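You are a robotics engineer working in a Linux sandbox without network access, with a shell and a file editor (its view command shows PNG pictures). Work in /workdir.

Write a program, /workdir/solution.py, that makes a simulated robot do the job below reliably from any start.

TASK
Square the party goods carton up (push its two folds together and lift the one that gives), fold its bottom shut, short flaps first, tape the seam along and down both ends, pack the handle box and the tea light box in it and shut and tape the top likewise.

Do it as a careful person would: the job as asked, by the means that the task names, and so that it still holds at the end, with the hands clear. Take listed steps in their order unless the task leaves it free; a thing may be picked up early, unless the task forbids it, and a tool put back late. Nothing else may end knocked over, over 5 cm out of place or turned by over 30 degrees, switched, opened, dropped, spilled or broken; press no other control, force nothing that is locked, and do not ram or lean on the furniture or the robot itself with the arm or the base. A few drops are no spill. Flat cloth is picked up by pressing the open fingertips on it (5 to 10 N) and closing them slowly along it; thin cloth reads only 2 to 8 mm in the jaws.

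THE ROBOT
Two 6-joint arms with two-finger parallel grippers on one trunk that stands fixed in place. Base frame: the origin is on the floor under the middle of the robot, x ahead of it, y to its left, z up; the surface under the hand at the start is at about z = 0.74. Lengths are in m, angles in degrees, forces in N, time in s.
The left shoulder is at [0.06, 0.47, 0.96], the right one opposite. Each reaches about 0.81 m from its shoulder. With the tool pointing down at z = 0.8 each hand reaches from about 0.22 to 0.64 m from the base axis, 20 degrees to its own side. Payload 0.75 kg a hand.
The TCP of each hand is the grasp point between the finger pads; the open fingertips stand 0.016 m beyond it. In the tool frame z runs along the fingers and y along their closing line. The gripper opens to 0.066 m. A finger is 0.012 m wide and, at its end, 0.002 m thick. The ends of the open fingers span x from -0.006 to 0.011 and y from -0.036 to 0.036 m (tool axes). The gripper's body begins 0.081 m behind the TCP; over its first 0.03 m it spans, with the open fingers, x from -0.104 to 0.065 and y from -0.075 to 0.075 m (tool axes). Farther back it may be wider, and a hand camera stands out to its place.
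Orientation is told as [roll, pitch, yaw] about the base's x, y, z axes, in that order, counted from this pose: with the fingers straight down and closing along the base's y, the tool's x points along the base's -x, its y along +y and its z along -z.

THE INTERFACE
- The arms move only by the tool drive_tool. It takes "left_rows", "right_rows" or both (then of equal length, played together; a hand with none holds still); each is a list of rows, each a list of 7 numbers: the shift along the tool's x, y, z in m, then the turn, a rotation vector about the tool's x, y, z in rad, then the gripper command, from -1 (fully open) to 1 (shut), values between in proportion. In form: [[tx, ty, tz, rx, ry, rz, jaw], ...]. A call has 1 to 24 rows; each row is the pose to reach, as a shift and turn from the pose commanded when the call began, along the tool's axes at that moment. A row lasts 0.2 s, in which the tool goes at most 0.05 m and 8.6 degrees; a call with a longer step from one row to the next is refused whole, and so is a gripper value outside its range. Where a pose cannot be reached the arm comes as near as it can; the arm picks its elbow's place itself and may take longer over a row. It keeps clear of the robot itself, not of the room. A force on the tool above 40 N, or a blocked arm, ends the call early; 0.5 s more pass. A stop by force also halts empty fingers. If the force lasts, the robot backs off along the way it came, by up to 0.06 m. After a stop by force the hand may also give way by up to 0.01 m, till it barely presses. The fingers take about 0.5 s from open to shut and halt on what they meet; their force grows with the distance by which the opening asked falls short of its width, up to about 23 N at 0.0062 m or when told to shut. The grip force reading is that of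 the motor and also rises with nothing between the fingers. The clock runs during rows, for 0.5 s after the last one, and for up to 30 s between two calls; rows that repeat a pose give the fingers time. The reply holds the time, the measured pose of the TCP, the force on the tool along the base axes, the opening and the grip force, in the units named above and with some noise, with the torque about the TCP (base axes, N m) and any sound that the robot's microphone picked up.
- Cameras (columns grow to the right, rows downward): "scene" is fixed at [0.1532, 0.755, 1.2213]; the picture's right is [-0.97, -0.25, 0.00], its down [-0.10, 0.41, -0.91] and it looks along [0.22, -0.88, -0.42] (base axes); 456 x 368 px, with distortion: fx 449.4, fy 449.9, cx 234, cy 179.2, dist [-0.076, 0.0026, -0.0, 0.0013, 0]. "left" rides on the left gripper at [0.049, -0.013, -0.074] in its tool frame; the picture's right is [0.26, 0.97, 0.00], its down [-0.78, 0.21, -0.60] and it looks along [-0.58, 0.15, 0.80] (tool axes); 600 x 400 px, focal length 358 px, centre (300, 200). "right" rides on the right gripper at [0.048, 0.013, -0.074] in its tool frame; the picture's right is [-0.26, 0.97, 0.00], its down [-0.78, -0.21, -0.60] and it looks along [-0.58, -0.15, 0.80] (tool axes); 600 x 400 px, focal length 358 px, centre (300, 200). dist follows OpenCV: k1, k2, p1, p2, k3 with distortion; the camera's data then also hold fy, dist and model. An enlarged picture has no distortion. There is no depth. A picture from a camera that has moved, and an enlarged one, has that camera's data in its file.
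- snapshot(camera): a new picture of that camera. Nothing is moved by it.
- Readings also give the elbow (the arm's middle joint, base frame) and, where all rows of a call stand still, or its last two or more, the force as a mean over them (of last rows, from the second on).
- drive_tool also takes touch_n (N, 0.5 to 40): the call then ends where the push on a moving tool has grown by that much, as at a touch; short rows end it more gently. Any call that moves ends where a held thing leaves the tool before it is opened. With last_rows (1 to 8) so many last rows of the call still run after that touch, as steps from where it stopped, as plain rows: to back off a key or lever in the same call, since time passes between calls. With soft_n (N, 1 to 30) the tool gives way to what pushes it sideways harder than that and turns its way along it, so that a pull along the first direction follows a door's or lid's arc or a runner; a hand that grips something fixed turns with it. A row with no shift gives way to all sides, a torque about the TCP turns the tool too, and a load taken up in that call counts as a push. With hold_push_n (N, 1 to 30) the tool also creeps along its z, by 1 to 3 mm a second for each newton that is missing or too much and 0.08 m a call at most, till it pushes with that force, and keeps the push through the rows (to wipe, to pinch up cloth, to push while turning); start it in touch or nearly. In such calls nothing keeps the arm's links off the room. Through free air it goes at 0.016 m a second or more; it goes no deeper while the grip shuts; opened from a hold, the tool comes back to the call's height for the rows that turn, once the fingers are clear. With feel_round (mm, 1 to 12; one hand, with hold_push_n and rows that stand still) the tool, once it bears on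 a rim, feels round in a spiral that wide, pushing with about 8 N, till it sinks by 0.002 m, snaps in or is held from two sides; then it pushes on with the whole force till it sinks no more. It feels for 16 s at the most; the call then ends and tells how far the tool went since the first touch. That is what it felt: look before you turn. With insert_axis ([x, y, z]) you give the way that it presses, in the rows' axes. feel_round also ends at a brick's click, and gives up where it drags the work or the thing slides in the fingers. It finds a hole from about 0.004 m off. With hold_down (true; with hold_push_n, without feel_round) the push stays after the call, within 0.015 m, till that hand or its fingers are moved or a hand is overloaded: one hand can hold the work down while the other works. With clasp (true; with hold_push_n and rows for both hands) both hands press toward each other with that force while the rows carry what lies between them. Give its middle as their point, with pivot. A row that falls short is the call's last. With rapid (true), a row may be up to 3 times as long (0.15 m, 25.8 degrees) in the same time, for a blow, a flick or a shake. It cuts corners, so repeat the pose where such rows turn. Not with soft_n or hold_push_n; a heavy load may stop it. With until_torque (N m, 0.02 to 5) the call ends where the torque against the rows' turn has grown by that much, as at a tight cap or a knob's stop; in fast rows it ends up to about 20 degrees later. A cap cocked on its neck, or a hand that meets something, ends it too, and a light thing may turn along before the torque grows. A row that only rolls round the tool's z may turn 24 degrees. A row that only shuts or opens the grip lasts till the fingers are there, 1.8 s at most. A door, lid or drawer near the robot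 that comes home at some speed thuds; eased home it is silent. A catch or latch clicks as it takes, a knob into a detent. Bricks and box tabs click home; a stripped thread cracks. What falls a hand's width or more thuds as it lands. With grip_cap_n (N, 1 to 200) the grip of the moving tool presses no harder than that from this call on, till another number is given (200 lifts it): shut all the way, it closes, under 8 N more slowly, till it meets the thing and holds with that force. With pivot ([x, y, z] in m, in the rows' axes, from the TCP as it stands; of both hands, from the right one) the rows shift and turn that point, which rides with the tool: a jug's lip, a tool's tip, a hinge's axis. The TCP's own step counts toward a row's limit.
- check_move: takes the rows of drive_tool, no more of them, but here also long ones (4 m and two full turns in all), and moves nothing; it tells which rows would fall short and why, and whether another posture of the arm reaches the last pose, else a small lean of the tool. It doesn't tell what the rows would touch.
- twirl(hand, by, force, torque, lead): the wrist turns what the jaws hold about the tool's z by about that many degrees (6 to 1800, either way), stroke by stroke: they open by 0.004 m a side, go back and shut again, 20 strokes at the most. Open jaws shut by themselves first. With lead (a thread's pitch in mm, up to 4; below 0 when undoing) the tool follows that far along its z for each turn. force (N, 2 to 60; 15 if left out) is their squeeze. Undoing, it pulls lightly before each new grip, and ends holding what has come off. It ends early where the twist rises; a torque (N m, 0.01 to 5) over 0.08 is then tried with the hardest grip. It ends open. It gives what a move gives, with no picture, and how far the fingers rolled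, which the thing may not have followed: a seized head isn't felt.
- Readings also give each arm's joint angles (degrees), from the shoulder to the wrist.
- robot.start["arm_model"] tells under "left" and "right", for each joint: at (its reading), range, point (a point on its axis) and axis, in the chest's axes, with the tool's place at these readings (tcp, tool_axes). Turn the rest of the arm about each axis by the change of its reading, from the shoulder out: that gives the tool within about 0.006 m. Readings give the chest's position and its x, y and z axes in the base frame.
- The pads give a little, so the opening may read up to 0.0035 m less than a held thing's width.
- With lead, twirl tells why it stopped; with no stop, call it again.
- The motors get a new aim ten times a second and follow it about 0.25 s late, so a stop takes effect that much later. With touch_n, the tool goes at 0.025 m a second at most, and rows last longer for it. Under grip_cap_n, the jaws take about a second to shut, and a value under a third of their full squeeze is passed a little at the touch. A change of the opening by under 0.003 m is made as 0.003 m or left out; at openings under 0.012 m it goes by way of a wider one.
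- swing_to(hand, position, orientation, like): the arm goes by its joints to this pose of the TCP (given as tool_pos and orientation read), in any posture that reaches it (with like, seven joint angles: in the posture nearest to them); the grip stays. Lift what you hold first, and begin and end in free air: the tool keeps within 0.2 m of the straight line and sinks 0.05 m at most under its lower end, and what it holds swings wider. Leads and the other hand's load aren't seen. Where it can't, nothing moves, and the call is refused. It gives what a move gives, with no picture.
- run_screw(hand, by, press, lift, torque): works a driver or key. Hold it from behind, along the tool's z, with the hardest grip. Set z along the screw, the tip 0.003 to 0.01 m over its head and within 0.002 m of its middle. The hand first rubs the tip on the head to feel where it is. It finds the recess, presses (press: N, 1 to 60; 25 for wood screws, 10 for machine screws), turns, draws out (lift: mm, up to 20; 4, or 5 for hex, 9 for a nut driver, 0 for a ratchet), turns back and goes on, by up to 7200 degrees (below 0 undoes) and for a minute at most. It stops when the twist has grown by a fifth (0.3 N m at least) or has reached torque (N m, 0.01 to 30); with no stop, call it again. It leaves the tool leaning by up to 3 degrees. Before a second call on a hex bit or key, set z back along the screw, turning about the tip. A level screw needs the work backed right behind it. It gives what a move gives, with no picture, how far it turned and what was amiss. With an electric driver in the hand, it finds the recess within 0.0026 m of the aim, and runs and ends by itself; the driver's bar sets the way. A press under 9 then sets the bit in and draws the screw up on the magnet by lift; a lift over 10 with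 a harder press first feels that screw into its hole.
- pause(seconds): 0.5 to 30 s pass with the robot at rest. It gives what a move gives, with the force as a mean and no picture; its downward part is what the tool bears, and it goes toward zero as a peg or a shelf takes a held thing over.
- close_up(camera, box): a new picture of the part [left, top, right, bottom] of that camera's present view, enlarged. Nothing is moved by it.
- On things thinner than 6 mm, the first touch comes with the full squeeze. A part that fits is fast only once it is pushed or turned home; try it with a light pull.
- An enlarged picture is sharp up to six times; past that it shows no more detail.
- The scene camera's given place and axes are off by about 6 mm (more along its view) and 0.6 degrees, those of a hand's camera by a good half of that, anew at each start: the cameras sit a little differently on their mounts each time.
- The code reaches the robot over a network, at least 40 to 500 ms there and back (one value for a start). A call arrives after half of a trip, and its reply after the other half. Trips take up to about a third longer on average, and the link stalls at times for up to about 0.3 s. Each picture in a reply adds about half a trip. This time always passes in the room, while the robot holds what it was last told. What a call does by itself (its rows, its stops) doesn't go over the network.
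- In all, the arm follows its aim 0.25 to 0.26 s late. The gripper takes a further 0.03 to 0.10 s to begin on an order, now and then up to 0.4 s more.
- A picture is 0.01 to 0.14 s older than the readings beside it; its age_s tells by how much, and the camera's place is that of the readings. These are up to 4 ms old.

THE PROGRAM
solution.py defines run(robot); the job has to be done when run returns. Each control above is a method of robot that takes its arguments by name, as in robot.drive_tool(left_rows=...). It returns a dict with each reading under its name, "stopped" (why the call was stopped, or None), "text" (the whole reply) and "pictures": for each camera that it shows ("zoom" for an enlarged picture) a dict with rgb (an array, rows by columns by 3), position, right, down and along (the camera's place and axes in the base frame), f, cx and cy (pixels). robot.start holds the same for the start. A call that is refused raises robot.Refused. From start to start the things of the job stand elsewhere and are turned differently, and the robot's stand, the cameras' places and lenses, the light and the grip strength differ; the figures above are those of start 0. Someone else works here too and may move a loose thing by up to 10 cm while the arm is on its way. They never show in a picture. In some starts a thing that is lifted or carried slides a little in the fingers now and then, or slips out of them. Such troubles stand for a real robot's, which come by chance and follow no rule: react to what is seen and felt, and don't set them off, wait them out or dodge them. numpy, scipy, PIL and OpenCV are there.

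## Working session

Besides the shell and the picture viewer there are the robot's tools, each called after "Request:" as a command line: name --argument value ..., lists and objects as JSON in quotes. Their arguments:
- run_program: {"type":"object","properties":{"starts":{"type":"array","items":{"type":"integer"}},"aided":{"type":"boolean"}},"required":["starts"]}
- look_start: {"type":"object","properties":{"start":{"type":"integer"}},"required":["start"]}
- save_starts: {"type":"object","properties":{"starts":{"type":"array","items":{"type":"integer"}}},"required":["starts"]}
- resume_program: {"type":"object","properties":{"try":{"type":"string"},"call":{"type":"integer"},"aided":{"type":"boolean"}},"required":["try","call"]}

Start 0 reads:
time_s: 0.0
left_tool_pos: [0.2803, 0.0687, 1.075]
left_orientation: [0.8, 0.4, -0.3]
left_wrist_force: [0.9, -0.4, 0.3]
left_ft_torque: [0.0, 0.0, 0.0]
left_width: 0.0659
left_gripper_force: 0.0
left_joint angles: [61.2, 21.9, 0.0, 56.9, 0.0, 102.2, 60.9]
left_elbow: [0.14, 0.324, 1.2162]
right_tool_pos: [0.3044, -0.1794, 1.0705]
right_orientation: [-0.7, 0.5, 0.2]
right_wrist_force: [0.0, -0.3, -0.4]
right_ft_torque: [-0.03, -0.02, 0.04]
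right_width: 0.0659
right_gripper_force: 0.1
right_joint angles: [50.0, 4.6, 0.0, 82.4, 0.0, 93.9, 49.7]
right_elbow: [0.114, -0.406, 1.254]
chest position: [0.0001, -0.0001, 0.9599]
chest axes: [[1.0, 0.0, 0.0], [0.0, 1.0, 0.0], [0.0, 0.0, 1.0]]
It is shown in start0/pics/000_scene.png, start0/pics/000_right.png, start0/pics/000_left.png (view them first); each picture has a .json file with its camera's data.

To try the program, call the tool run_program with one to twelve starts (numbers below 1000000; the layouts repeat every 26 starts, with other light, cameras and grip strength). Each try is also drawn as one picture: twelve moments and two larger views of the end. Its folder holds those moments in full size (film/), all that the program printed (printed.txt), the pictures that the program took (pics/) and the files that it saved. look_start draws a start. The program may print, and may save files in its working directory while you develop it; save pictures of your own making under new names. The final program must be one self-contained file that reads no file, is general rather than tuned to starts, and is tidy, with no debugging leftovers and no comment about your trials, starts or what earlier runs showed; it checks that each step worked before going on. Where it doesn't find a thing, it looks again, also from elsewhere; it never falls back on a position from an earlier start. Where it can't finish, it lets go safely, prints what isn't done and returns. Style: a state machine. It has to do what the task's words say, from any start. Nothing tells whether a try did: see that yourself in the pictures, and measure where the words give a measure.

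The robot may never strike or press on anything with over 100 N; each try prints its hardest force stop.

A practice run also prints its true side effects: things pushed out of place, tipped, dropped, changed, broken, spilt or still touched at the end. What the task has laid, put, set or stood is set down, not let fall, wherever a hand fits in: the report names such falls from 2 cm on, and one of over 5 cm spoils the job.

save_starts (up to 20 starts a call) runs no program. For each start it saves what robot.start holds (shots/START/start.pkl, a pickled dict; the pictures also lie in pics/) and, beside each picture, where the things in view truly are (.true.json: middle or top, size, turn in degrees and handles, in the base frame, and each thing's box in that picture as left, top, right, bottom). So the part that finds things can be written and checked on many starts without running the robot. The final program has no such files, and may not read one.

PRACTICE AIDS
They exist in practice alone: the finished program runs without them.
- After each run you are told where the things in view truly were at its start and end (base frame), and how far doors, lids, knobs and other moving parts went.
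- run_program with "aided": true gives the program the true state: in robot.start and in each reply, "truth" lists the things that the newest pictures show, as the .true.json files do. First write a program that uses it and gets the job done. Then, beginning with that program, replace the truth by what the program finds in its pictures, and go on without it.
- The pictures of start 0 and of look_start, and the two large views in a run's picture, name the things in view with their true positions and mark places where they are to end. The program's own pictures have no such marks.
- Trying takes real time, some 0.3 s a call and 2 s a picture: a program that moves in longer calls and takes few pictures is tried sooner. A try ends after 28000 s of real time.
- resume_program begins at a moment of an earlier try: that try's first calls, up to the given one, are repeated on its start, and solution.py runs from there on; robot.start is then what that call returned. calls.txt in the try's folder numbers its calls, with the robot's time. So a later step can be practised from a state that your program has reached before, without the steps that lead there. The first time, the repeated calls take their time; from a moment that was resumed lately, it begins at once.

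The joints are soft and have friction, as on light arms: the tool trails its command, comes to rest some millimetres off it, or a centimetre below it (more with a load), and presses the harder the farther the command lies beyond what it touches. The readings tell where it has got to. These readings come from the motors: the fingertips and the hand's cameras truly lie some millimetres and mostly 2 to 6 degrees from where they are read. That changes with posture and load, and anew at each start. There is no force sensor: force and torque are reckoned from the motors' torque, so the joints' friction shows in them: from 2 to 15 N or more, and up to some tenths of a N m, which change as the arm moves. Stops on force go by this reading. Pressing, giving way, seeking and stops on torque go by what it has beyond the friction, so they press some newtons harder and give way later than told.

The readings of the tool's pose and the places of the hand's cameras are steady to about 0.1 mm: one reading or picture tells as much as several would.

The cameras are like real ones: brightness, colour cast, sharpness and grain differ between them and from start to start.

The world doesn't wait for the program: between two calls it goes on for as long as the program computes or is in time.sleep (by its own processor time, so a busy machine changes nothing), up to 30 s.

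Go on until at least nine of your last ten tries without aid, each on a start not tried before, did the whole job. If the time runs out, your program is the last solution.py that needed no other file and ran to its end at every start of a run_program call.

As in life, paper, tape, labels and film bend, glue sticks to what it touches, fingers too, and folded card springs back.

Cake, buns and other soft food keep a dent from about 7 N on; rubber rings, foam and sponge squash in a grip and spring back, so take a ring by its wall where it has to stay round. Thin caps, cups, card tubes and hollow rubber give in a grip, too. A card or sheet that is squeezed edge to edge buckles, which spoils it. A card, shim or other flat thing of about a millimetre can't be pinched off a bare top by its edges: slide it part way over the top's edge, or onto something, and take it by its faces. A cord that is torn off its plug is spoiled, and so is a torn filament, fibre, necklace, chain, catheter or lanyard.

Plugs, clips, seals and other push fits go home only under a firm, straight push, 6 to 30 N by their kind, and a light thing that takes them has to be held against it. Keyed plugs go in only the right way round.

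```bash
cd /workdir; ls -laR . | head -50; nproc; free -g; python3 --version
```

```text
.:
total 16
drwxr-xr-x  4 agent agent 4096 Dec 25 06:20 .
drwxr-xr-x 22 root  root  4096 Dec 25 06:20 ..
drwxr-xr-x  2 agent agent 4096 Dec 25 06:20 pics
drwxr-xr-x  3 agent agent 4096 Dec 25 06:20 start0

./pics:
total 8
drwxr-xr-x 2 agent agent 4096 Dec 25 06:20 .
drwxr-xr-x 4 agent agent 4096 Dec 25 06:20 ..

./start0:
total 12
drwxr-xr-x 3 agent agent 4096 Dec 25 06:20 .
drwxr-xr-x 4 agent agent 4096 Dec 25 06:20 ..
drwxr-xr-x 2 agent agent 4096 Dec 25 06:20 pics

./start0/pics:
total 840
drwxr-xr-x 2 agent agent   4096 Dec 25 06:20 .
drwxr-xr-x 3 agent agent   4096 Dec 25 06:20 ..
-rw-r--r-- 1 agent agent    197 Jan  1  1970 000_left.json
-rw-r--r-- 1 agent agent 272981 Jan  1  1970 000_left.png
-rw-r--r-- 1 agent agent    197 Jan  1  1970 000_right.json
-rw-r--r-- 1 agent agent 341080 Jan  1  1970 000_right.png
-rw-r--r-- 1 agent agent    272 Jan  1  1970 000_scene.json
-rw-r--r-- 1 agent agent 218552 Jan  1  1970 000_scene.png
2
               total        used        free      shared  buff/cache   available
Mem:               3           0           3           0           0           3
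Swap:              0           0           0
Python 3.13.15
```

View /workdir/start0/pics/000_scene.png

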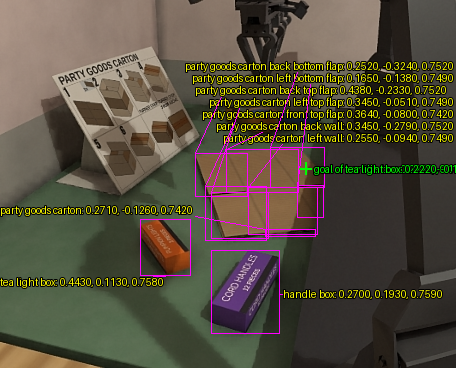

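View /workdir/start0/pics/000_right.png

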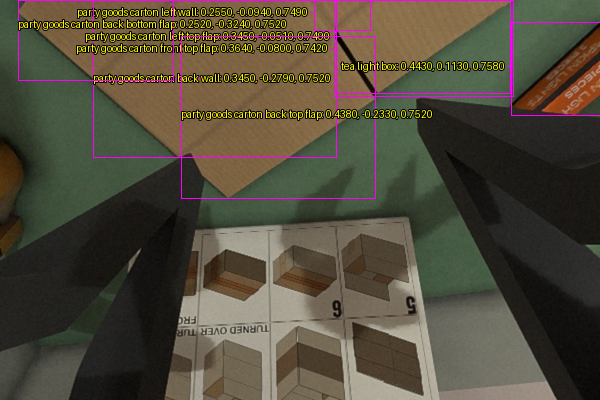

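View /workdir/start0/pics/000_left.png

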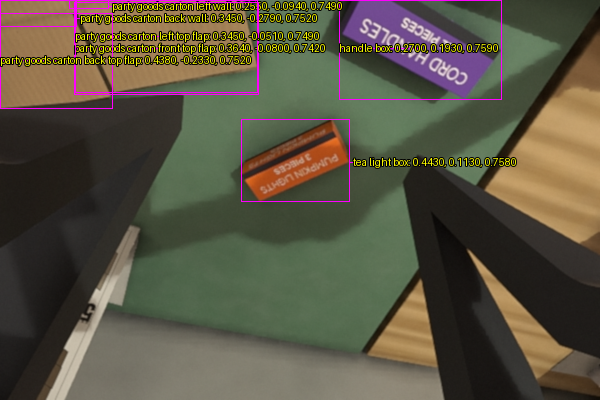

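Request:
save_starts --starts '[0,1,2,3,4,5,6,7,8,9,10,11,12,13,14,15,16,17,18,19]'

```text
shots/0: start.pkl, pics/000_scene.true.json, pics/000_right.true.json, pics/000_left.true.json
shots/1: start.pkl, pics/000_scene.true.json, pics/000_right.true.json, pics/000_left.true.json
shots/2: start.pkl, pics/000_scene.true.json, pics/000_right.true.json, pics/000_left.true.json
shots/3: start.pkl, pics/000_scene.true.json, pics/000_right.true.json, pics/000_left.true.json
shots/4: start.pkl, pics/000_scene.true.json, pics/000_right.true.json, pics/000_left.true.json
shots/5: start.pkl, pics/000_scene.true.json, pics/000_right.true.json, pics/000_left.true.json
shots/6: start.pkl, pics/000_scene.true.json, pics/000_right.true.json, pics/000_left.true.json
shots/7: start.pkl, pics/000_scene.true.json, pics/000_right.true.json, pics/000_left.true.json
shots/8: start.pkl, pics/000_scene.true.json, pics/000_right.true.json, pics/000_left.true.json
shots/9: start.pkl, pics/000_scene.true.json, pics/000_right.true.json, pics/000_left.true.json
shots/10: start.pkl, pics/000_scene.true.json, pics/000_right.true.json, pics/000_left.true.json
shots/11: start.pkl, pics/000_scene.true.json, pics/000_right.true.json, pics/000_left.true.json
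shots/12: start.pkl, pics/000_scene.true.json, pics/000_right.true.json, pics/000_left.true.json
shots/13: start.pkl, pics/000_scene.true.json, pics/000_right.true.json, pics/000_left.true.json
shots/14: start.pkl, pics/000_scene.true.json, pics/000_right.true.json, pics/000_left.true.json
shots/15: start.pkl, pics/000_scene.true.json, pics/000_right.true.json, pics/000_left.true.json
shots/16: start.pkl, pics/000_scene.true.json, pics/000_right.true.json, pics/000_left.true.json
shots/17: start.pkl, pics/000_scene.true.json, pics/000_right.true.json, pics/000_left.true.json
shots/18: start.pkl, pics/000_scene.true.json, pics/000_right.true.json, pics/000_left.true.json
shots/19: start.pkl, pics/000_scene.true.json, pics/000_right.true.json, pics/000_left.true.json
```

```bash
cd /workdir; cat start0/pics/*.json; ls -R shots | head -30; pip list 2>/dev/null
```

```text
{"position": [0.2325, 0.0551, 1.1494], "right": [-0.252, 0.9676, 0.0156], "down": [0.7809, 0.1938, 0.5938], "along": [0.5715, 0.1617, -0.8044], "f": 357.5, "cx": 300.0, "cy": 200.0, "age_s": 0.027}{"position": [0.2558, -0.1659, 1.145], "right": [0.2511, 0.9679, -0.0142], "down": [0.7824, -0.1943, 0.5918], "along": [0.57, -0.1596, -0.806], "f": 357.5, "cx": 300.0, "cy": 200.0, "age_s": 0.048}{"position": [0.1532, 0.755, 1.2213], "right": [-0.9694, -0.2456, 0.0], "down": [-0.104, 0.4106, -0.9059], "along": [0.2225, -0.8781, -0.4236], "f": 449.4, "cx": 234.0, "cy": 179.2, "fy": 449.9, "dist": [-0.076, 0.0026, -0.0, 0.0013, 0], "model": "radial", "age_s": 0.052}shots:
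0
1
10
11
12
13
14
15
16
17
18
19
2
3
4
5
6
7
8
9

shots/0:
pics
start.pkl

shots/0/pics:
000_left.json
000_left.png
000_left.true.json
```

Request:
save_starts --starts '[20,21,22,23,24,25]'

```text
shots/20: start.pkl, pics/000_scene.true.json, pics/000_right.true.json, pics/000_left.true.json
shots/21: start.pkl, pics/000_scene.true.json, pics/000_right.true.json, pics/000_left.true.json
shots/22: start.pkl, pics/000_scene.true.json, pics/000_right.true.json, pics/000_left.true.json
shots/23: start.pkl, pics/000_scene.true.json, pics/000_right.true.json, pics/000_left.true.json
shots/24: start.pkl, pics/000_scene.true.json, pics/000_right.true.json, pics/000_left.true.json
shots/25: start.pkl, pics/000_scene.true.json, pics/000_right.true.json, pics/000_left.true.json
```

```bash
cd /workdir; for c in scene right left; do echo $c; cat shots/0/pics/000_$c.true.json; echo; done; python3 -c "
import pickle
s=pickle.load(open('shots/0/start.pkl','rb'))
for k,v in s.items():
    if k!='pictures': print(k, v)
print(s['pictures'].keys())
import numpy, scipy, cv2, PIL
print(numpy.__version__, scipy.__version__, cv2.__version__, PIL.__version__)
"; python3 -c "help('modules')" 2>/dev/null | head -100
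```

```text
scene
{"time_s": 0.0, "things": [{"name": "party goods carton", "centre": [0.271, -0.126, 0.742], "size": [0.24, 0.121, 0.004], "yaw": -64.0, "tilt": 0, "foot_top_z": [0.74, 0.743], "box": [265, 229, 315, 236]}, {"name": "handle box", "centre": [0.27, 0.193, 0.759], "size": [0.15, 0.055, 0.038], "yaw": -99.0, "tilt": 0, "foot_top_z": [0.74, 0.778], "box": [211, 250, 279, 333]}, {"name": "party goods carton inside", "top": [0.222, -0.15, 0.828], "size": [0.228, 0.158], "yaw": -64.0}, {"name": "tea light box", "centre": [0.443, 0.113, 0.758], "size": [0.125, 0.045, 0.036], "yaw": -46.0, "tilt": 0, "foot_top_z": [0.74, 0.776], "box": [140, 219, 190, 275]}, {"name": "party goods carton left wall", "centre": [0.255, -0.094, 0.749], "moves": "turns", "axis": [-0.9, -0.44, 0.0], "pivot": [0.292, -0.171, 0.75], "now": 2.0, "shut_open": [90.0, 0.0], "box": [248, 187, 317, 234]}, {"name": "party goods carton back wall", "centre": [0.345, -0.279, 0.752], "moves": "turns", "axis": [-0.9, -0.44, 0.0], "pivot": [0.398, -0.387, 0.75], "now": 178.0, "shut_open": [90.0, 0.0], "box": [226, 149, 298, 192]}, {"name": "party goods carton front top flap", "centre": [0.364, -0.08, 0.742], "handles": [[0.395, -0.065, 0.742]], "moves": "turns", "axis": [0.44, -0.9, 0.0], "pivot": [0.325, -0.099, 0.742], "now": 0.0, "shut_open": [90.0, 0.0], "box": [205, 186, 266, 240]}, {"name": "party goods carton left top flap", "centre": [0.345, -0.051, 0.749], "handles": [[0.376, -0.035, 0.749]], "moves": "turns", "axis": [-0.44, 0.9, -0.03], "pivot": [0.306, -0.07, 0.749], "now": 0.0, "shut_open": [90.0, 0.0], "box": [211, 192, 268, 238]}, {"name": "party goods carton back top flap", "centre": [0.438, -0.233, 0.752], "handles": [[0.47, -0.218, 0.752]], "moves": "turns", "axis": [-0.44, 0.9, 0.0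], "pivot": [0.4, -0.252, 0.752], "now": 0.0, "shut_open": [90.0, 0.0], "box": [195, 153, 247, 196]}, {"name": "party goods carton left bottom flap", "centre": [0.165, -0.138, 0.749], "handles": [[0.146, -0.178, 0.75]], "moves": "turns", "axis": [0.44, -0.9, 0.03], "pivot": [0.204, -0.119, 0.749], "now": 0.0, "shut_open": [90.0, 0.0], "box": [297, 185, 323, 217]}, {"name": "party goods carton back bottom flap", "centre": [0.252, -0.324, 0.752], "handles": [[0.238, -0.375, 0.752]], "moves": "turns", "axis": [0.44, -0.9, 0.0], "pivot": [0.291, -0.305, 0.752], "now": 0.0, "shut_open": [90.0, 0.0], "box": [270, 147, 324, 187]}]}
right
{"time_s": 0.0, "things": [{"name": "party goods carton", "centre": [0.271, -0.126, 0.742], "size": [0.24, 0.121, 0.004], "yaw": -64.0, "tilt": 0, "foot_top_z": [0.74, 0.743]}, {"name": "handle box", "centre": [0.27, 0.193, 0.759], "size": [0.15, 0.055, 0.038], "yaw": -99.0, "tilt": 0, "foot_top_z": [0.74, 0.778]}, {"name": "party goods carton inside", "top": [0.222, -0.15, 0.828], "size": [0.228, 0.158], "yaw": -64.0}, {"name": "tea light box", "centre": [0.443, 0.113, 0.758], "size": [0.125, 0.045, 0.036], "yaw": -46.0, "tilt": 0, "foot_top_z": [0.74, 0.776], "box": [511, 22, 600, 115]}, {"name": "party goods carton left wall", "centre": [0.255, -0.094, 0.749], "moves": "turns", "axis": [-0.9, -0.44, 0.0], "pivot": [0.292, -0.171, 0.75], "now": 2.0, "shut_open": [90.0, 0.0], "box": [314, 0, 370, 30]}, {"name": "party goods carton back wall", "centre": [0.345, -0.279, 0.752], "moves": "turns", "axis": [-0.9, -0.44, 0.0], "pivot": [0.398, -0.387, 0.75], "now": 178.0, "shut_open": [90.0, 0.0], "box": [93, 0, 336, 157]}, {"name": "party goods carton front top flap", "centre": [0.364, -0.08, 0.742], "handles": [[0.395, -0.065, 0.742]], "moves": "turns",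 "axis": [0.44, -0.9, 0.0], "pivot": [0.325, -0.099, 0.742], "now": 0.0, "shut_open": [90.0, 0.0], "box": [334, 0, 513, 96]}, {"name": "party goods carton left top flap", "centre": [0.345, -0.051, 0.749], "handles": [[0.376, -0.035, 0.749]], "moves": "turns", "axis": [-0.44, 0.9, -0.03], "pivot": [0.306, -0.07, 0.749], "now": 0.0, "shut_open": [90.0, 0.0], "box": [336, 0, 510, 93]}, {"name": "party goods carton back top flap", "centre": [0.438, -0.233, 0.752], "handles": [[0.47, -0.218, 0.752]], "moves": "turns", "axis": [-0.44, 0.9, 0.0], "pivot": [0.4, -0.252, 0.752], "now": 0.0, "shut_open": [90.0, 0.0], "box": [181, 36, 375, 198]}, {"name": "party goods carton left bottom flap", "centre": [0.165, -0.138, 0.749], "handles": [[0.146, -0.178, 0.75]], "moves": "turns", "axis": [0.44, -0.9, 0.03], "pivot": [0.204, -0.119, 0.749], "now": 0.0, "shut_open": [90.0, 0.0]}, {"name": "party goods carton back bottom flap", "centre": [0.252, -0.324, 0.752], "handles": [[0.238, -0.375, 0.752]], "moves": "turns", "axis": [0.44, -0.9, 0.0], "pivot": [0.291, -0.305, 0.752], "now": 0.0, "shut_open": [90.0, 0.0], "box": [18, 0, 173, 80]}]}
left
{"time_s": 0.0, "things": [{"name": "party goods carton", "centre": [0.271, -0.126, 0.742], "size": [0.24, 0.121, 0.004], "yaw": -64.0, "tilt": 0, "foot_top_z": [0.74, 0.743]}, {"name": "handle box", "centre": [0.27, 0.193, 0.759], "size": [0.15, 0.055, 0.038], "yaw": -99.0, "tilt": 0, "foot_top_z": [0.74, 0.778], "box": [339, 0, 501, 99]}, {"name": "party goods carton inside", "top": [0.222, -0.15, 0.828], "size": [0.228, 0.158], "yaw": -64.0}, {"name": "tea light box", "centre": [0.443, 0.113, 0.758], "size": [0.125, 0.045, 0.036], "yaw": -46.0, "tilt": 0, "foot_top_z": [0.74, 0.776], "box": [241, 119, 349, 201]}, {"name": "party goods carton left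 wall", "centre": [0.255, -0.094, 0.749], "moves": "turns", "axis": [-0.9, -0.44, 0.0], "pivot": [0.292, -0.171, 0.75], "now": 2.0, "shut_open": [90.0, 0.0], "box": [69, 0, 108, 8]}, {"name": "party goods carton back wall", "centre": [0.345, -0.279, 0.752], "moves": "turns", "axis": [-0.9, -0.44, 0.0], "pivot": [0.398, -0.387, 0.75], "now": 178.0, "shut_open": [90.0, 0.0], "box": [0, 0, 76, 26]}, {"name": "party goods carton front top flap", "centre": [0.364, -0.08, 0.742], "handles": [[0.395, -0.065, 0.742]], "moves": "turns", "axis": [0.44, -0.9, 0.0], "pivot": [0.325, -0.099, 0.742], "now": 0.0, "shut_open": [90.0, 0.0], "box": [74, 2, 258, 94]}, {"name": "party goods carton left top flap", "centre": [0.345, -0.051, 0.749], "handles": [[0.376, -0.035, 0.749]], "moves": "turns", "axis": [-0.44, 0.9, -0.03], "pivot": [0.306, -0.07, 0.749], "now": 0.0, "shut_open": [90.0, 0.0], "box": [75, 0, 257, 92]}, {"name": "party goods carton back top flap", "centre": [0.438, -0.233, 0.752], "handles": [[0.47, -0.218, 0.752]], "moves": "turns", "axis": [-0.44, 0.9, 0.0], "pivot": [0.4, -0.252, 0.752], "now": 0.0, "shut_open": [90.0, 0.0], "box": [0, 13, 112, 108]}, {"name": "party goods carton left bottom flap", "centre": [0.165, -0.138, 0.749], "handles": [[0.146, -0.178, 0.75]], "moves": "turns", "axis": [0.44, -0.9, 0.03], "pivot": [0.204, -0.119, 0.749], "now": 0.0, "shut_open": [90.0, 0.0]}, {"name": "party goods carton back bottom flap", "centre": [0.252, -0.324, 0.752], "handles": [[0.238, -0.375, 0.752]], "moves": "turns", "axis": [0.44, -0.9, 0.0], "pivot": [0.291, -0.305, 0.752], "now": 0.0, "shut_open": [90.0, 0.0]}]}
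stopped None
text time_s: 0.0
left_tool_pos: [0.2803, 0.0687, 1.075]
left_orientation: [0.8, 0.4, -0.3]
left_wrist_force: [0.9, -0.4, 0.3]
left_ft_torque: [0.0, 0.0, 0.0]
left_width: 0.0659
left_gripper_force: 0.0
left_joint angles: [61.2, 21.9, 0.0, 56.9, 0.0, 102.2, 60.9]
left_elbow: [0.14, 0.324, 1.2162]
right_tool_pos: [0.3044, -0.1794, 1.0705]
right_orientation: [-0.7, 0.5, 0.2]
right_wrist_force: [0.0, -0.3, -0.4]
right_ft_torque: [-0.03, -0.02, 0.04]
right_width: 0.0659
right_gripper_force: 0.1
right_joint angles: [50.0, 4.6, 0.0, 82.4, 0.0, 93.9, 49.7]
right_elbow: [0.114, -0.406, 1.254]
chest position: [0.0001, -0.0001, 0.9599]
chest axes: [[1.0, 0.0, 0.0], [0.0, 1.0, 0.0], [0.0, 0.0, 1.0]]
time_s 0.0
left_tool_pos [0.2803, 0.0687, 1.075]
left_orientation [0.8, 0.4, -0.3]
left_wrist_force [0.9, -0.4, 0.3]
left_ft_torque [0.0, 0.0, 0.0]
left_width 0.0659
left_gripper_force 0.0
left_joint angles [61.2, 21.9, 0.0, 56.9, 0.0, 102.2, 60.9]
left_elbow [0.14, 0.324, 1.2162]
right_tool_pos [0.3044, -0.1794, 1.0705]
right_orientation [-0.7, 0.5, 0.2]
right_wrist_force [0.0, -0.3, -0.4]
right_ft_torque [-0.03, -0.02, 0.04]
right_width 0.0659
right_gripper_force 0.1
right_joint angles [50.0, 4.6, 0.0, 82.4, 0.0, 93.9, 49.7]
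right_elbow [0.114, -0.406, 1.254]
chest position [0.0001, -0.0001, 0.9599]
chest axes [[1.0, 0.0, 0.0], [0.0, 1.0, 0.0], [0.0, 0.0, 1.0]]
arm_model {'left': {'at': [61.23, 21.86, 0.0, 56.89, -0.03, 102.19, 60.89], 'range': [[-175.0, 175.0], [-104.0, 70.0], [0.0, 0.0], [2.0, 178.0], [-175.0, 175.0], [-105.0, 126.0], [-175.0, 175.0]], 'point': [[0.06, 0.47, -0.0481], [0.06, 0.47, 0.0], [0.06, 0.47, 0.0], [0.1404, 0.3237, 0.2563], [0.2348, 0.1517, 0.2953], [0.282, 0.0657, 0.3148], [0.2812, 0.0673, 0.2101]], 'axis': [[0.0, 0.0, -1.0], [0.8766, 0.4813, 0.0], [0.0, 0.0, 0.0], [0.8766, 0.4813, 0.0], [-0.472, 0.8597, -0.1952], [0.8765, 0.4814, 0.0006], [0.0073, -0.0146, 0.9999]], 'slides': [False, False, False, False, False, False, False], 'tcp': [0.2806, 0.0687, 0.1151], 'tool_axes': [[-1.0, 0.0049, 0.0066], [0.005, 0.9999, 0.0146], [-0.0065, 0.0146, -0.9999]]}, 'right': {'at': [49.97, 4.57, 0.0, 82.37, -0.01, 93.93, 49.7], 'range': [[-175.0, 175.0], [-104.0, 70.0], [0.0, 0.0], [2.0, 178.0], [-175.0, 175.0], [-105.0, 126.0], [-175.0, 175.0]], 'point': [[0.06, -0.47, -0.048], [0.06, -0.47, 0.0], [0.06, -0.47, 0.0], [0.1136, -0.4062, 0.2943], [0.242, -0.2533, 0.305], [0.3063, -0.1769, 0.3103], [0.3053, -0.1781, 0.2056]], 'axis': [[0.0, 0.0, 1.0], [-0.7657, 0.6432, 0.0], [0.0, 0.0, 0.0], [-0.7657, 0.6432, 0.0], [0.6423, 0.7646, 0.0533], [-0.7657, 0.6433, -0.0002], [-0.0096, -0.0118, -0.9999]], 'slides': [False, False, False, False, False, False, False], 'tcp': [0.3044, -0.1792, 0.1106], 'tool_axes': [[-1.0, -0.0038, 0.0089], [-0.0039, 0.9999, -0.0118], [-0.0088, -0.0118, -0.9999]]}}
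dict_keys(['scene', 'right', 'left'])
2.3.5 1.16.1 4.12.0 12.3.0

Please wait a moment while I gather a list of all available modules...

OpenGL              _stat               fcntl               readline
PIL                 _statistics         filecmp             reprlib
__future__          _string             fileinput           resource
__hello__           _strptime           fnmatch             rlcompleter
__phello__          _struct             fractions           robot_link
_abc                _suggestions        fsspec              runpy
_aix_support        _symtable           ftplib              sched
_android_support    _sysconfig          functools           scipy
_apple_support      _sysconfigdata__linux_x86_64-linux-gnu gc                  secrets
_ast                _testbuffer         genericpath         select
_asyncio            _testcapi           getopt              selectors
_bisect             _testclinic         getpass             shelve
_blake2             _testclinic_limited gettext             shlex
_bz2                _testexternalinspection glfw                shutil
_codecs             _testimportmultiple glob                signal
_codecs_cn          _testinternalcapi   graphlib            site
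_codecs_hk          _testlimitedcapi    grp                 smtplib
_codecs_iso2022     _testmultiphase     gzip                socket
_codecs_jp          _testsinglephase    hashlib             socketserver
_codecs_kr          _thread             heapq               sqlite3
_codecs_tw          _threading_local    hmac                sre_compile
_collections        _tokenize           html                sre_constants
_collections_abc    _tracemalloc        http                sre_parse
_colorize           _typing             idlelib             ssl
_compat_pickle      _uuid               imaplib             stat
_compression        _warnings           importlib           statistics
_contextvars        _weakref            importlib_resources string
_csv                _weakrefset         inspect             stringprep
_ctypes             _xxtestfuzz         io                  struct
_ctypes_test        _zoneinfo           ipaddress           subprocess
_curses             abc                 itertools           symtable
_curses_panel       absl                json                sys
_datetime           antigravity         keyword             sysconfig
_dbm                argparse            linecache           syslog
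_decimal            array               locale              tabnanny
_elementtree        ast                 logging             tarfile
_functools          asyncio             lzma                tempfile
_gdbm               atexit              mailbox             termios
_hashlib            base64              marshal             test
_heapq              bdb                 math                textwrap
_imp                binascii            mimetypes           this
_interpchannels     bisect              mmap                threading
_interpqueues       builtins            modulefinder        time
_interpreters       bz2                 mujoco              timeit
_io                 cProfile            multiprocessing     tkinter
_ios_support        calendar            netrc               token
_json               cmath               ntpath              tokenize
_locale             cmd                 nturl2path          tomllib
_lsprof             code                numbers             trace
_lzma               codecs              numpy               traceback
_markupbase         codeop              opcode              tracemalloc
_md5                collections         operator            tty
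_multibytecodec     colorsys            optparse            turtle
_multiprocessing    compileall          os                  turtledemo
_opcode             concurrent          pathlib             types
_opcode_metadata    configparser        pdb                 typing
_operator           contextlib          pickle              typing_extensions
_osx_support        contextvars         pickletools         unicodedata
_pickle             copy                pkgutil             unittest
_posixshmem         copyreg             platform            urllib
_posixsubprocess    csv                 plistlib            uuid
_py_abc             ctypes              poplib              venv
_pydatetime         curses              posix               warnings
_pydecimal          cv2                 posixpath           wave
_pyio               dataclasses         pprint              weakref
_pylong             datetime            profile             webbrowser
_pyrepl             dbm                 pstats              wsgiref
_queue              decimal             pty                 xml
_random             difflib             pwd                 xmlrpc
_sha1               dis                 py_compile          xxlimited
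_sha2               doctest             pyclbr              xxlimited_35
_sha3               email               pydoc               xxsubtype
_signal             encodings           pydoc_data          zipapp
_sitebuiltins       ensurepip           pyexpat             zipfile
_socket             enum                queue               zipimport
_sqlite3            errno               quopri              zipp
_sre                etils               random              zlib
_ssl                faulthandler        re                  zoneinfo

Enter any module name to get more help.  Or, type "modules spam" to search
for modules whose name or summary contain the string "spam".
```

```bash
cd /workdir; mkdir -p view; python3 -c "
from PIL import Image
for k in range(0,26,9):
    W=Image.new('RGB',(456*3,368*3))
    for i in range(9):
        if k+i<26: W.paste(Image.open(f'shots/{k+i}/pics/000_scene.png'),((i%3)*456,(i//3)*368))
    W.save(f'view/scenes{k}.png')
"
python3 - <<'E'
import json
for s in range(26):
    th={}
    for c in ['scene','right','left']:
        for t in json.load(open(f'/workdir/shots/{s}/pics/000_{c}.true.json'))['things']:
            th[t['name']]=t
    print(s)
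    for n,t in th.items():
        if 'moves' not in t: print('   ',n,{k:v for k,v in t.items() if k not in('name','box')})
E
```

```text
0
    party goods carton {'centre': [0.271, -0.126, 0.742], 'size': [0.24, 0.121, 0.004], 'yaw': -64.0, 'tilt': 0, 'foot_top_z': [0.74, 0.743]}
    handle box {'centre': [0.27, 0.193, 0.759], 'size': [0.15, 0.055, 0.038], 'yaw': -99.0, 'tilt': 0, 'foot_top_z': [0.74, 0.778]}
    party goods carton inside {'top': [0.222, -0.15, 0.828], 'size': [0.228, 0.158], 'yaw': -64.0}
    tea light box {'centre': [0.443, 0.113, 0.758], 'size': [0.125, 0.045, 0.036], 'yaw': -46.0, 'tilt': 0, 'foot_top_z': [0.74, 0.776]}
1
    party goods carton {'centre': [0.396, -0.169, 0.742], 'size': [0.24, 0.121, 0.004], 'yaw': -83.0, 'tilt': 0, 'foot_top_z': [0.74, 0.743]}
    handle box {'centre': [0.391, 0.161, 0.759], 'size': [0.15, 0.055, 0.038], 'yaw': -55.0, 'tilt': 0, 'foot_top_z': [0.74, 0.778]}
    party goods carton inside {'top': [0.342, -0.176, 0.828], 'size': [0.228, 0.158], 'yaw': -83.0}
    tea light box {'centre': [0.528, 0.097, 0.758], 'size': [0.125, 0.045, 0.036], 'yaw': 88.0, 'tilt': 0, 'foot_top_z': [0.74, 0.776]}
    carton leaflet {'centre': [0.781, -0.265, 0.873], 'size': [0.42, 0.193, 0.265], 'yaw': -87.0, 'tilt': 0, 'foot_top_z': [0.74, 1.005]}
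    blue tape gun {'centre': [0.53, -0.633, 0.769], 'size': [0.307, 0.125, 0.058], 'yaw': 28.0, 'tilt': 0, 'foot_top_z': [0.74, 0.798], 'handles': [[0.456, -0.693, 0.769]]}
2
    party goods carton {'centre': [0.436, -0.219, 0.742], 'size': [0.24, 0.121, 0.004], 'yaw': -75.0, 'tilt': 0, 'foot_top_z': [0.74, 0.743]}
    handle box {'centre': [0.358, 0.029, 0.759], 'size': [0.15, 0.055, 0.038], 'yaw': -85.0, 'tilt': 0, 'foot_top_z': [0.74, 0.778]}
    party goods carton inside {'top': [0.383, -0.233, 0.828], 'size': [0.228, 0.158], 'yaw': -75.0}
    tea light box {'centre': [0.5, 0.042, 0.758], 'size': [0.125, 0.045, 0.036], 'yaw': -49.0, 'tilt': 0, 'foot_top_z': [0.74, 0.776]}
    blue tape gun {'centre': [0.578, -0.618, 0.769], 'size': [0.307, 0.125, 0.058], 'yaw': 28.0, 'tilt': 0, 'foot_top_z': [0.74, 0.798], 'handles': [[0.503, -0.677, 0.769]]}
3
    party goods carton {'centre': [0.53, -0.24, 0.742], 'size': [0.24, 0.121, 0.004], 'yaw': -103.0, 'tilt': 0, 'foot_top_z': [0.74, 0.743]}
    handle box {'centre': [0.357, 0.129, 0.759], 'size': [0.15, 0.055, 0.038], 'yaw': 51.0, 'tilt': 0, 'foot_top_z': [0.74, 0.778]}
    party goods carton inside {'top': [0.477, -0.227, 0.828], 'size': [0.228, 0.158], 'yaw': -103.0}
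    tea light box {'centre': [0.533, 0.037, 0.758], 'size': [0.125, 0.045, 0.036], 'yaw': -1.0, 'tilt': 0, 'foot_top_z': [0.74, 0.776]}
4
    party goods carton {'centre': [0.461, -0.122, 0.742], 'size': [0.24, 0.121, 0.004], 'yaw': -114.0, 'tilt': 0, 'foot_top_z': [0.74, 0.743]}
    handle box {'centre': [0.381, 0.197, 0.759], 'size': [0.15, 0.055, 0.038], 'yaw': -94.0, 'tilt': 0, 'foot_top_z': [0.74, 0.778]}
    party goods carton inside {'top': [0.411, -0.099, 0.828], 'size': [0.228, 0.158], 'yaw': -114.0}
    tea light box {'centre': [0.609, 0.115, 0.758], 'size': [0.125, 0.045, 0.036], 'yaw': -65.0, 'tilt': 0, 'foot_top_z': [0.74, 0.776]}
    small bucket {'centre': [0.515, 0.98, 0.794], 'size': [0.118, 0.12, 0.107], 'yaw': -86.0, 'tilt': 0, 'foot_top_z': [0.74, 0.847]}
    cord end {'centre': [0.291, 0.573, 0.746], 'size': [0.013, 0.013, 0.027], 'yaw': 0.0, 'tilt': 90, 'foot_top_z': [0.739, 0.753]}
5
    party goods carton {'centre': [0.448, -0.249, 0.742], 'size': [0.24, 0.121, 0.004], 'yaw': -111.0, 'tilt': 0, 'foot_top_z': [0.74, 0.743]}
    handle box {'centre': [0.389, 0.091, 0.759], 'size': [0.15, 0.055, 0.038], 'yaw': -104.0, 'tilt': 0, 'foot_top_z': [0.74, 0.778]}
    tea light box {'centre': [0.527, 0.058, 0.758], 'size': [0.125, 0.045, 0.036], 'yaw': -24.0, 'tilt': 0, 'foot_top_z': [0.74, 0.776]}
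    blue tape gun {'centre': [0.398, -0.693, 0.769], 'size': [0.307, 0.125, 0.058], 'yaw': 7.0, 'tilt': 0, 'foot_top_z': [0.74, 0.798], 'handles': [[0.307, -0.721, 0.769]]}
    carton leaflet {'centre': [0.752, -0.271, 0.873], 'size': [0.42, 0.193, 0.265], 'yaw': -92.0, 'tilt': 0, 'foot_top_z': [0.74, 1.005]}
6
    party goods carton {'centre': [0.386, -0.066, 0.742], 'size': [0.24, 0.121, 0.004], 'yaw': -116.0, 'tilt': 0, 'foot_top_z': [0.74, 0.743]}
    handle box {'centre': [0.266, 0.337, 0.759], 'size': [0.15, 0.055, 0.038], 'yaw': 62.0, 'tilt': 0, 'foot_top_z': [0.74, 0.778]}
    party goods carton inside {'top': [0.337, -0.042, 0.828], 'size': [0.228, 0.158], 'yaw': -116.0}
    tea light box {'centre': [0.409, 0.279, 0.758], 'size': [0.125, 0.045, 0.036], 'yaw': 119.0, 'tilt': 0, 'foot_top_z': [0.74, 0.776]}
    carton leaflet {'centre': [0.696, -0.043, 0.873], 'size': [0.42, 0.193, 0.265], 'yaw': -88.0, 'tilt': 0, 'foot_top_z': [0.74, 1.005]}
7
    party goods carton {'centre': [0.387, -0.025, 0.742], 'size': [0.24, 0.121, 0.004], 'yaw': -90.0, 'tilt': 0, 'foot_top_z': [0.74, 0.743]}
    handle box {'centre': [0.359, 0.245, 0.759], 'size': [0.15, 0.055, 0.038], 'yaw': -70.0, 'tilt': 0, 'foot_top_z': [0.74, 0.778]}
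    party goods carton inside {'top': [0.332, -0.025, 0.828], 'size': [0.228, 0.158], 'yaw': -90.0}
    tea light box {'centre': [0.573, 0.256, 0.758], 'size': [0.125, 0.045, 0.036], 'yaw': 177.0, 'tilt': 0, 'foot_top_z': [0.74, 0.776]}
8
    party goods carton {'centre': [0.392, -0.237, 0.742], 'size': [0.24, 0.121, 0.004], 'yaw': -70.0, 'tilt': 0, 'foot_top_z': [0.74, 0.743]}
    handle box {'centre': [0.399, 0.173, 0.759], 'size': [0.15, 0.055, 0.038], 'yaw': 160.0, 'tilt': 0, 'foot_top_z': [0.74, 0.778]}
    party goods carton inside {'top': [0.341, -0.255, 0.828], 'size': [0.228, 0.158], 'yaw': -70.0}
    tea light box {'centre': [0.487, 0.01, 0.758], 'size': [0.125, 0.045, 0.036], 'yaw': 166.0, 'tilt': 0, 'foot_top_z': [0.74, 0.776]}
9
    party goods carton {'centre': [0.272, -0.238, 0.742], 'size': [0.24, 0.121, 0.004], 'yaw': -80.0, 'tilt': 0, 'foot_top_z': [0.74, 0.743]}
    handle box {'centre': [0.262, 0.004, 0.759], 'size': [0.15, 0.055, 0.038], 'yaw': 120.0, 'tilt': 0, 'foot_top_z': [0.74, 0.778]}
    party goods carton inside {'top': [0.218, -0.248, 0.828], 'size': [0.228, 0.158], 'yaw': -80.0}
    tea light box {'centre': [0.486, 0.065, 0.758], 'size': [0.125, 0.045, 0.036], 'yaw': -109.0, 'tilt': 0, 'foot_top_z': [0.74, 0.776]}
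    blue tape gun {'centre': [0.404, -0.639, 0.769], 'size': [0.307, 0.125, 0.058], 'yaw': 3.0, 'tilt': 0, 'foot_top_z': [0.74, 0.798], 'handles': [[0.311, -0.661, 0.769]]}
    carton leaflet {'centre': [0.694, -0.36, 0.873], 'size': [0.42, 0.193, 0.265], 'yaw': -93.0, 'tilt': 0, 'foot_top_z': [0.74, 1.005]}
10
    party goods carton {'centre': [0.489, -0.229, 0.742], 'size': [0.24, 0.121, 0.004], 'yaw': -90.0, 'tilt': 0, 'foot_top_z': [0.74, 0.743]}
    handle box {'centre': [0.34, 0.103, 0.759], 'size': [0.15, 0.055, 0.038], 'yaw': 109.0, 'tilt': 0, 'foot_top_z': [0.74, 0.778]}
    party goods carton inside {'top': [0.434, -0.229, 0.828], 'size': [0.228, 0.158], 'yaw': -90.0}
    tea light box {'centre': [0.475, 0.004, 0.758], 'size': [0.125, 0.045, 0.036], 'yaw': 88.0, 'tilt': 0, 'foot_top_z': [0.74, 0.776]}
    blue tape gun {'centre': [0.454, -0.651, 0.769], 'size': [0.307, 0.125, 0.058], 'yaw': 10.0, 'tilt': 0, 'foot_top_z': [0.74, 0.798], 'handles': [[0.365, -0.684, 0.769]]}
11
    party goods carton {'centre': [0.459, -0.129, 0.742], 'size': [0.24, 0.121, 0.004], 'yaw': -103.0, 'tilt': 0, 'foot_top_z': [0.74, 0.743]}
    handle box {'centre': [0.396, 0.103, 0.759], 'size': [0.15, 0.055, 0.038], 'yaw': 93.0, 'tilt': 0, 'foot_top_z': [0.74, 0.778]}
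    party goods carton inside {'top': [0.406, -0.117, 0.828], 'size': [0.228, 0.158], 'yaw': -103.0}
    tea light box {'centre': [0.515, 0.172, 0.758], 'size': [0.125, 0.045, 0.036], 'yaw': -24.0, 'tilt': 0, 'foot_top_z': [0.74, 0.776]}
12
    party goods carton {'centre': [0.38, -0.13, 0.742], 'size': [0.24, 0.121, 0.004], 'yaw': -90.0, 'tilt': 0, 'foot_top_z': [0.74, 0.743]}
    handle box {'centre': [0.262, 0.162, 0.759], 'size': [0.15, 0.055, 0.038], 'yaw': 89.0, 'tilt': 0, 'foot_top_z': [0.74, 0.778]}
    party goods carton inside {'top': [0.325, -0.13, 0.828], 'size': [0.228, 0.158], 'yaw': -90.0}
    tea light box {'centre': [0.448, 0.176, 0.758], 'size': [0.125, 0.045, 0.036], 'yaw': -83.0, 'tilt': 0, 'foot_top_z': [0.74, 0.776]}
    carton leaflet {'centre': [0.764, -0.235, 0.873], 'size': [0.42, 0.193, 0.265], 'yaw': -90.0, 'tilt': 0, 'foot_top_z': [0.74, 1.005]}
13
    party goods carton {'centre': [0.43, -0.03, 0.742], 'size': [0.24, 0.121, 0.004], 'yaw': -90.0, 'tilt': 0, 'foot_top_z': [0.74, 0.743]}
    handle box {'centre': [0.366, 0.178, 0.759], 'size': [0.15, 0.055, 0.038], 'yaw': 103.0, 'tilt': 0, 'foot_top_z': [0.74, 0.778]}
    party goods carton inside {'top': [0.375, -0.03, 0.828], 'size': [0.228, 0.158], 'yaw': -90.0}
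    tea light box {'centre': [0.586, 0.275, 0.758], 'size': [0.125, 0.045, 0.036], 'yaw': 90.0, 'tilt': 0, 'foot_top_z': [0.74, 0.776]}
14
    party goods carton {'centre': [0.442, -0.072, 0.742], 'size': [0.24, 0.121, 0.004], 'yaw': -72.0, 'tilt': 0, 'foot_top_z': [0.74, 0.743]}
    handle box {'centre': [0.407, 0.299, 0.759], 'size': [0.15, 0.055, 0.038], 'yaw': 96.0, 'tilt': 0, 'foot_top_z': [0.74, 0.778]}
    party goods carton inside {'top': [0.39, -0.089, 0.828], 'size': [0.228, 0.158], 'yaw': -72.0}
    tea light box {'centre': [0.561, 0.269, 0.758], 'size': [0.125, 0.045, 0.036], 'yaw': 33.0, 'tilt': 0, 'foot_top_z': [0.74, 0.776]}
15
    party goods carton {'centre': [0.295, -0.102, 0.742], 'size': [0.24, 0.121, 0.004], 'yaw': -70.0, 'tilt': 0, 'foot_top_z': [0.74, 0.743]}
    handle box {'centre': [0.294, 0.181, 0.759], 'size': [0.15, 0.055, 0.038], 'yaw': 98.0, 'tilt': 0, 'foot_top_z': [0.74, 0.778]}
    party goods carton inside {'top': [0.244, -0.121, 0.828], 'size': [0.228, 0.158], 'yaw': -70.0}
    tea light box {'centre': [0.427, 0.163, 0.758], 'size': [0.125, 0.045, 0.036], 'yaw': -115.0, 'tilt': 0, 'foot_top_z': [0.74, 0.776]}
    carton leaflet {'centre': [0.683, -0.224, 0.873], 'size': [0.42, 0.193, 0.265], 'yaw': -87.0, 'tilt': 0, 'foot_top_z': [0.74, 1.005]}
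    blue tape gun {'centre': [0.352, -0.547, 0.769], 'size': [0.307, 0.125, 0.058], 'yaw': 4.0, 'tilt': 0, 'foot_top_z': [0.74, 0.798], 'handles': [[0.26, -0.571, 0.769]]}
16
    party goods carton {'centre': [0.336, -0.152, 0.742], 'size': [0.24, 0.121, 0.004], 'yaw': -78.0, 'tilt': 0, 'foot_top_z': [0.74, 0.743]}
    handle box {'centre': [0.441, 0.188, 0.759], 'size': [0.15, 0.055, 0.038], 'yaw': -85.0, 'tilt': 0, 'foot_top_z': [0.74, 0.778]}
    party goods carton inside {'top': [0.283, -0.163, 0.828], 'size': [0.228, 0.158], 'yaw': -78.0}
    tea light box {'centre': [0.284, 0.082, 0.758], 'size': [0.125, 0.045, 0.036], 'yaw': 57.0, 'tilt': 0, 'foot_top_z': [0.74, 0.776]}
    carton leaflet {'centre': [0.762, -0.312, 0.873], 'size': [0.42, 0.193, 0.265], 'yaw': -87.0, 'tilt': 0, 'foot_top_z': [0.74, 1.005]}
    blue tape gun {'centre': [0.524, -0.621, 0.769], 'size': [0.307, 0.125, 0.058], 'yaw': 1.0, 'tilt': 0, 'foot_top_z': [0.74, 0.798], 'handles': [[0.431, -0.64, 0.769]]}
17
    party goods carton {'centre': [0.404, -0.048, 0.742], 'size': [0.24, 0.121, 0.004], 'yaw': -80.0, 'tilt': 0, 'foot_top_z': [0.74, 0.743]}
    handle box {'centre': [0.32, 0.164, 0.759], 'size': [0.15, 0.055, 0.038], 'yaw': 39.0, 'tilt': 0, 'foot_top_z': [0.74, 0.778]}
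    party goods carton inside {'top': [0.35, -0.057, 0.828], 'size': [0.228, 0.158], 'yaw': -80.0}
    tea light box {'centre': [0.522, 0.239, 0.758], 'size': [0.125, 0.045, 0.036], 'yaw': -4.0, 'tilt': 0, 'foot_top_z': [0.74, 0.776]}
    blue tape gun {'centre': [0.404, -0.501, 0.769], 'size': [0.307, 0.125, 0.058], 'yaw': 10.0, 'tilt': 0, 'foot_top_z': [0.74, 0.798], 'handles': [[0.315, -0.534, 0.769]]}
18
    handle box {'centre': [0.295, 0.243, 0.759], 'size': [0.15, 0.055, 0.038], 'yaw': 10.0, 'tilt': 0, 'foot_top_z': [0.74, 0.778]}
    party goods carton inside {'top': [0.234, -0.003, 0.828], 'size': [0.228, 0.158], 'yaw': -88.0}
    tea light box {'centre': [0.47, 0.32, 0.758], 'size': [0.125, 0.045, 0.036], 'yaw': 103.0, 'tilt': 0, 'foot_top_z': [0.74, 0.776]}
19
    party goods carton {'centre': [0.335, 0.013, 0.742], 'size': [0.24, 0.121, 0.004], 'yaw': -95.0, 'tilt': 0, 'foot_top_z': [0.74, 0.743]}
    handle box {'centre': [0.359, 0.301, 0.759], 'size': [0.15, 0.055, 0.038], 'yaw': 87.0, 'tilt': 0, 'foot_top_z': [0.74, 0.778]}
    party goods carton inside {'top': [0.281, 0.017, 0.828], 'size': [0.228, 0.158], 'yaw': -95.0}
    tea light box {'centre': [0.482, 0.263, 0.758], 'size': [0.125, 0.045, 0.036], 'yaw': 174.0, 'tilt': 0, 'foot_top_z': [0.74, 0.776]}
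    cord end {'centre': [0.241, 0.623, 0.746], 'size': [0.013, 0.013, 0.027], 'yaw': 0.0, 'tilt': 90, 'foot_top_z': [0.739, 0.753]}
20
    party goods carton {'centre': [0.337, -0.141, 0.742], 'size': [0.24, 0.121, 0.004], 'yaw': -79.0, 'tilt': 0, 'foot_top_z': [0.74, 0.743]}
    handle box {'centre': [0.323, 0.063, 0.759], 'size': [0.15, 0.055, 0.038], 'yaw': 166.0, 'tilt': 0, 'foot_top_z': [0.74, 0.778]}
    party goods carton inside {'top': [0.284, -0.151, 0.828], 'size': [0.228, 0.158], 'yaw': -79.0}
    tea light box {'centre': [0.448, 0.262, 0.758], 'size': [0.125, 0.045, 0.036], 'yaw': 94.0, 'tilt': 0, 'foot_top_z': [0.74, 0.776]}
    blue tape gun {'centre': [0.365, -0.52, 0.769], 'size': [0.307, 0.125, 0.058], 'yaw': 5.0, 'tilt': 0, 'foot_top_z': [0.74, 0.798], 'handles': [[0.274, -0.545, 0.769]]}
    carton leaflet {'centre': [0.693, -0.096, 0.873], 'size': [0.42, 0.193, 0.265], 'yaw': -92.0, 'tilt': 0, 'foot_top_z': [0.74, 1.005]}
21
    party goods carton {'centre': [0.421, -0.072, 0.742], 'size': [0.24, 0.121, 0.004], 'yaw': -70.0, 'tilt': 0, 'foot_top_z': [0.74, 0.743]}
    handle box {'centre': [0.527, 0.256, 0.759], 'size': [0.15, 0.055, 0.038], 'yaw': -52.0, 'tilt': 0, 'foot_top_z': [0.74, 0.778]}
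    party goods carton inside {'top': [0.37, -0.091, 0.828], 'size': [0.228, 0.158], 'yaw': -70.0}
    tea light box {'centre': [0.654, 0.102, 0.758], 'size': [0.125, 0.045, 0.036], 'yaw': 23.0, 'tilt': 0, 'foot_top_z': [0.74, 0.776]}
    carton leaflet {'centre': [0.78, -0.219, 0.873], 'size': [0.42, 0.193, 0.265], 'yaw': -91.0, 'tilt': 0, 'foot_top_z': [0.74, 1.005]}
22
    party goods carton {'centre': [0.386, -0.298, 0.742], 'size': [0.24, 0.121, 0.004], 'yaw': -93.0, 'tilt': 0, 'foot_top_z': [0.74, 0.743]}
    handle box {'centre': [0.278, 0.023, 0.759], 'size': [0.15, 0.055, 0.038], 'yaw': -6.0, 'tilt': 0, 'foot_top_z': [0.74, 0.778]}
    party goods carton inside {'top': [0.332, -0.295, 0.828], 'size': [0.228, 0.158], 'yaw': -93.0}
    tea light box {'centre': [0.404, -0.06, 0.758], 'size': [0.125, 0.045, 0.036], 'yaw': 87.0, 'tilt': 0, 'foot_top_z': [0.74, 0.776]}
    small bucket {'centre': [0.425, 0.712, 0.794], 'size': [0.118, 0.12, 0.107], 'yaw': -76.0, 'tilt': 0, 'foot_top_z': [0.74, 0.847]}
    cord end {'centre': [0.237, 0.473, 0.746], 'size': [0.013, 0.013, 0.027], 'yaw': 180.0, 'tilt': 90, 'foot_top_z': [0.739, 0.753]}
    blue tape gun {'centre': [0.444, -0.684, 0.769], 'size': [0.307, 0.125, 0.058], 'yaw': 20.0, 'tilt': 0, 'foot_top_z': [0.74, 0.798], 'handles': [[0.363, -0.732, 0.769]]}
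23
    handle box {'centre': [0.384, -0.008, 0.759], 'size': [0.15, 0.055, 0.038], 'yaw': 140.0, 'tilt': 0, 'foot_top_z': [0.74, 0.778]}
    party goods carton inside {'top': [0.433, -0.245, 0.828], 'size': [0.228, 0.158], 'yaw': -92.0}
    tea light box {'centre': [0.556, 0.004, 0.758], 'size': [0.125, 0.045, 0.036], 'yaw': -72.0, 'tilt': 0, 'foot_top_z': [0.74, 0.776]}
    small bucket {'centre': [0.515, 0.88, 0.794], 'size': [0.118, 0.12, 0.107], 'yaw': -86.0, 'tilt': 0, 'foot_top_z': [0.74, 0.847]}
    carton leaflet {'centre': [0.738, -0.264, 0.873], 'size': [0.42, 0.193, 0.265], 'yaw': -88.0, 'tilt': 0, 'foot_top_z': [0.74, 1.005]}
    blue tape gun {'centre': [0.464, -0.725, 0.769], 'size': [0.307, 0.125, 0.058], 'yaw': -1.0, 'tilt': 0, 'foot_top_z': [0.74, 0.798], 'handles': [[0.37, -0.741, 0.769]]}
24
    handle box {'centre': [0.246, 0.298, 0.759], 'size': [0.15, 0.055, 0.038], 'yaw': -51.0, 'tilt': 0, 'foot_top_z': [0.74, 0.778]}
    party goods carton inside {'top': [0.275, -0.03, 0.828], 'size': [0.228, 0.158], 'yaw': -90.0}
    tea light box {'centre': [0.484, 0.224, 0.758], 'size': [0.125, 0.045, 0.036], 'yaw': 111.0, 'tilt': 0, 'foot_top_z': [0.74, 0.776]}
    blue tape gun {'centre': [0.354, -0.501, 0.769], 'size': [0.307, 0.125, 0.058], 'yaw': 10.0, 'tilt': 0, 'foot_top_z': [0.74, 0.798], 'handles': [[0.265, -0.534, 0.769]]}
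25
    party goods carton {'centre': [0.398, -0.076, 0.742], 'size': [0.24, 0.121, 0.004], 'yaw': -62.0, 'tilt': 0, 'foot_top_z': [0.74, 0.743]}
    handle box {'centre': [0.358, 0.215, 0.759], 'size': [0.15, 0.055, 0.038], 'yaw': -54.0, 'tilt': 0, 'foot_top_z': [0.74, 0.778]}
    party goods carton inside {'top': [0.35, -0.102, 0.828], 'size': [0.228, 0.158], 'yaw': -62.0}
    tea light box {'centre': [0.573, 0.136, 0.758], 'size': [0.125, 0.045, 0.036], 'yaw': 141.0, 'tilt': 0, 'foot_top_z': [0.74, 0.776]}
    carton leaflet {'centre': [0.77, -0.085, 0.873], 'size': [0.42, 0.193, 0.265], 'yaw': -88.0, 'tilt': 0, 'foot_top_z': [0.74, 1.005]}
```

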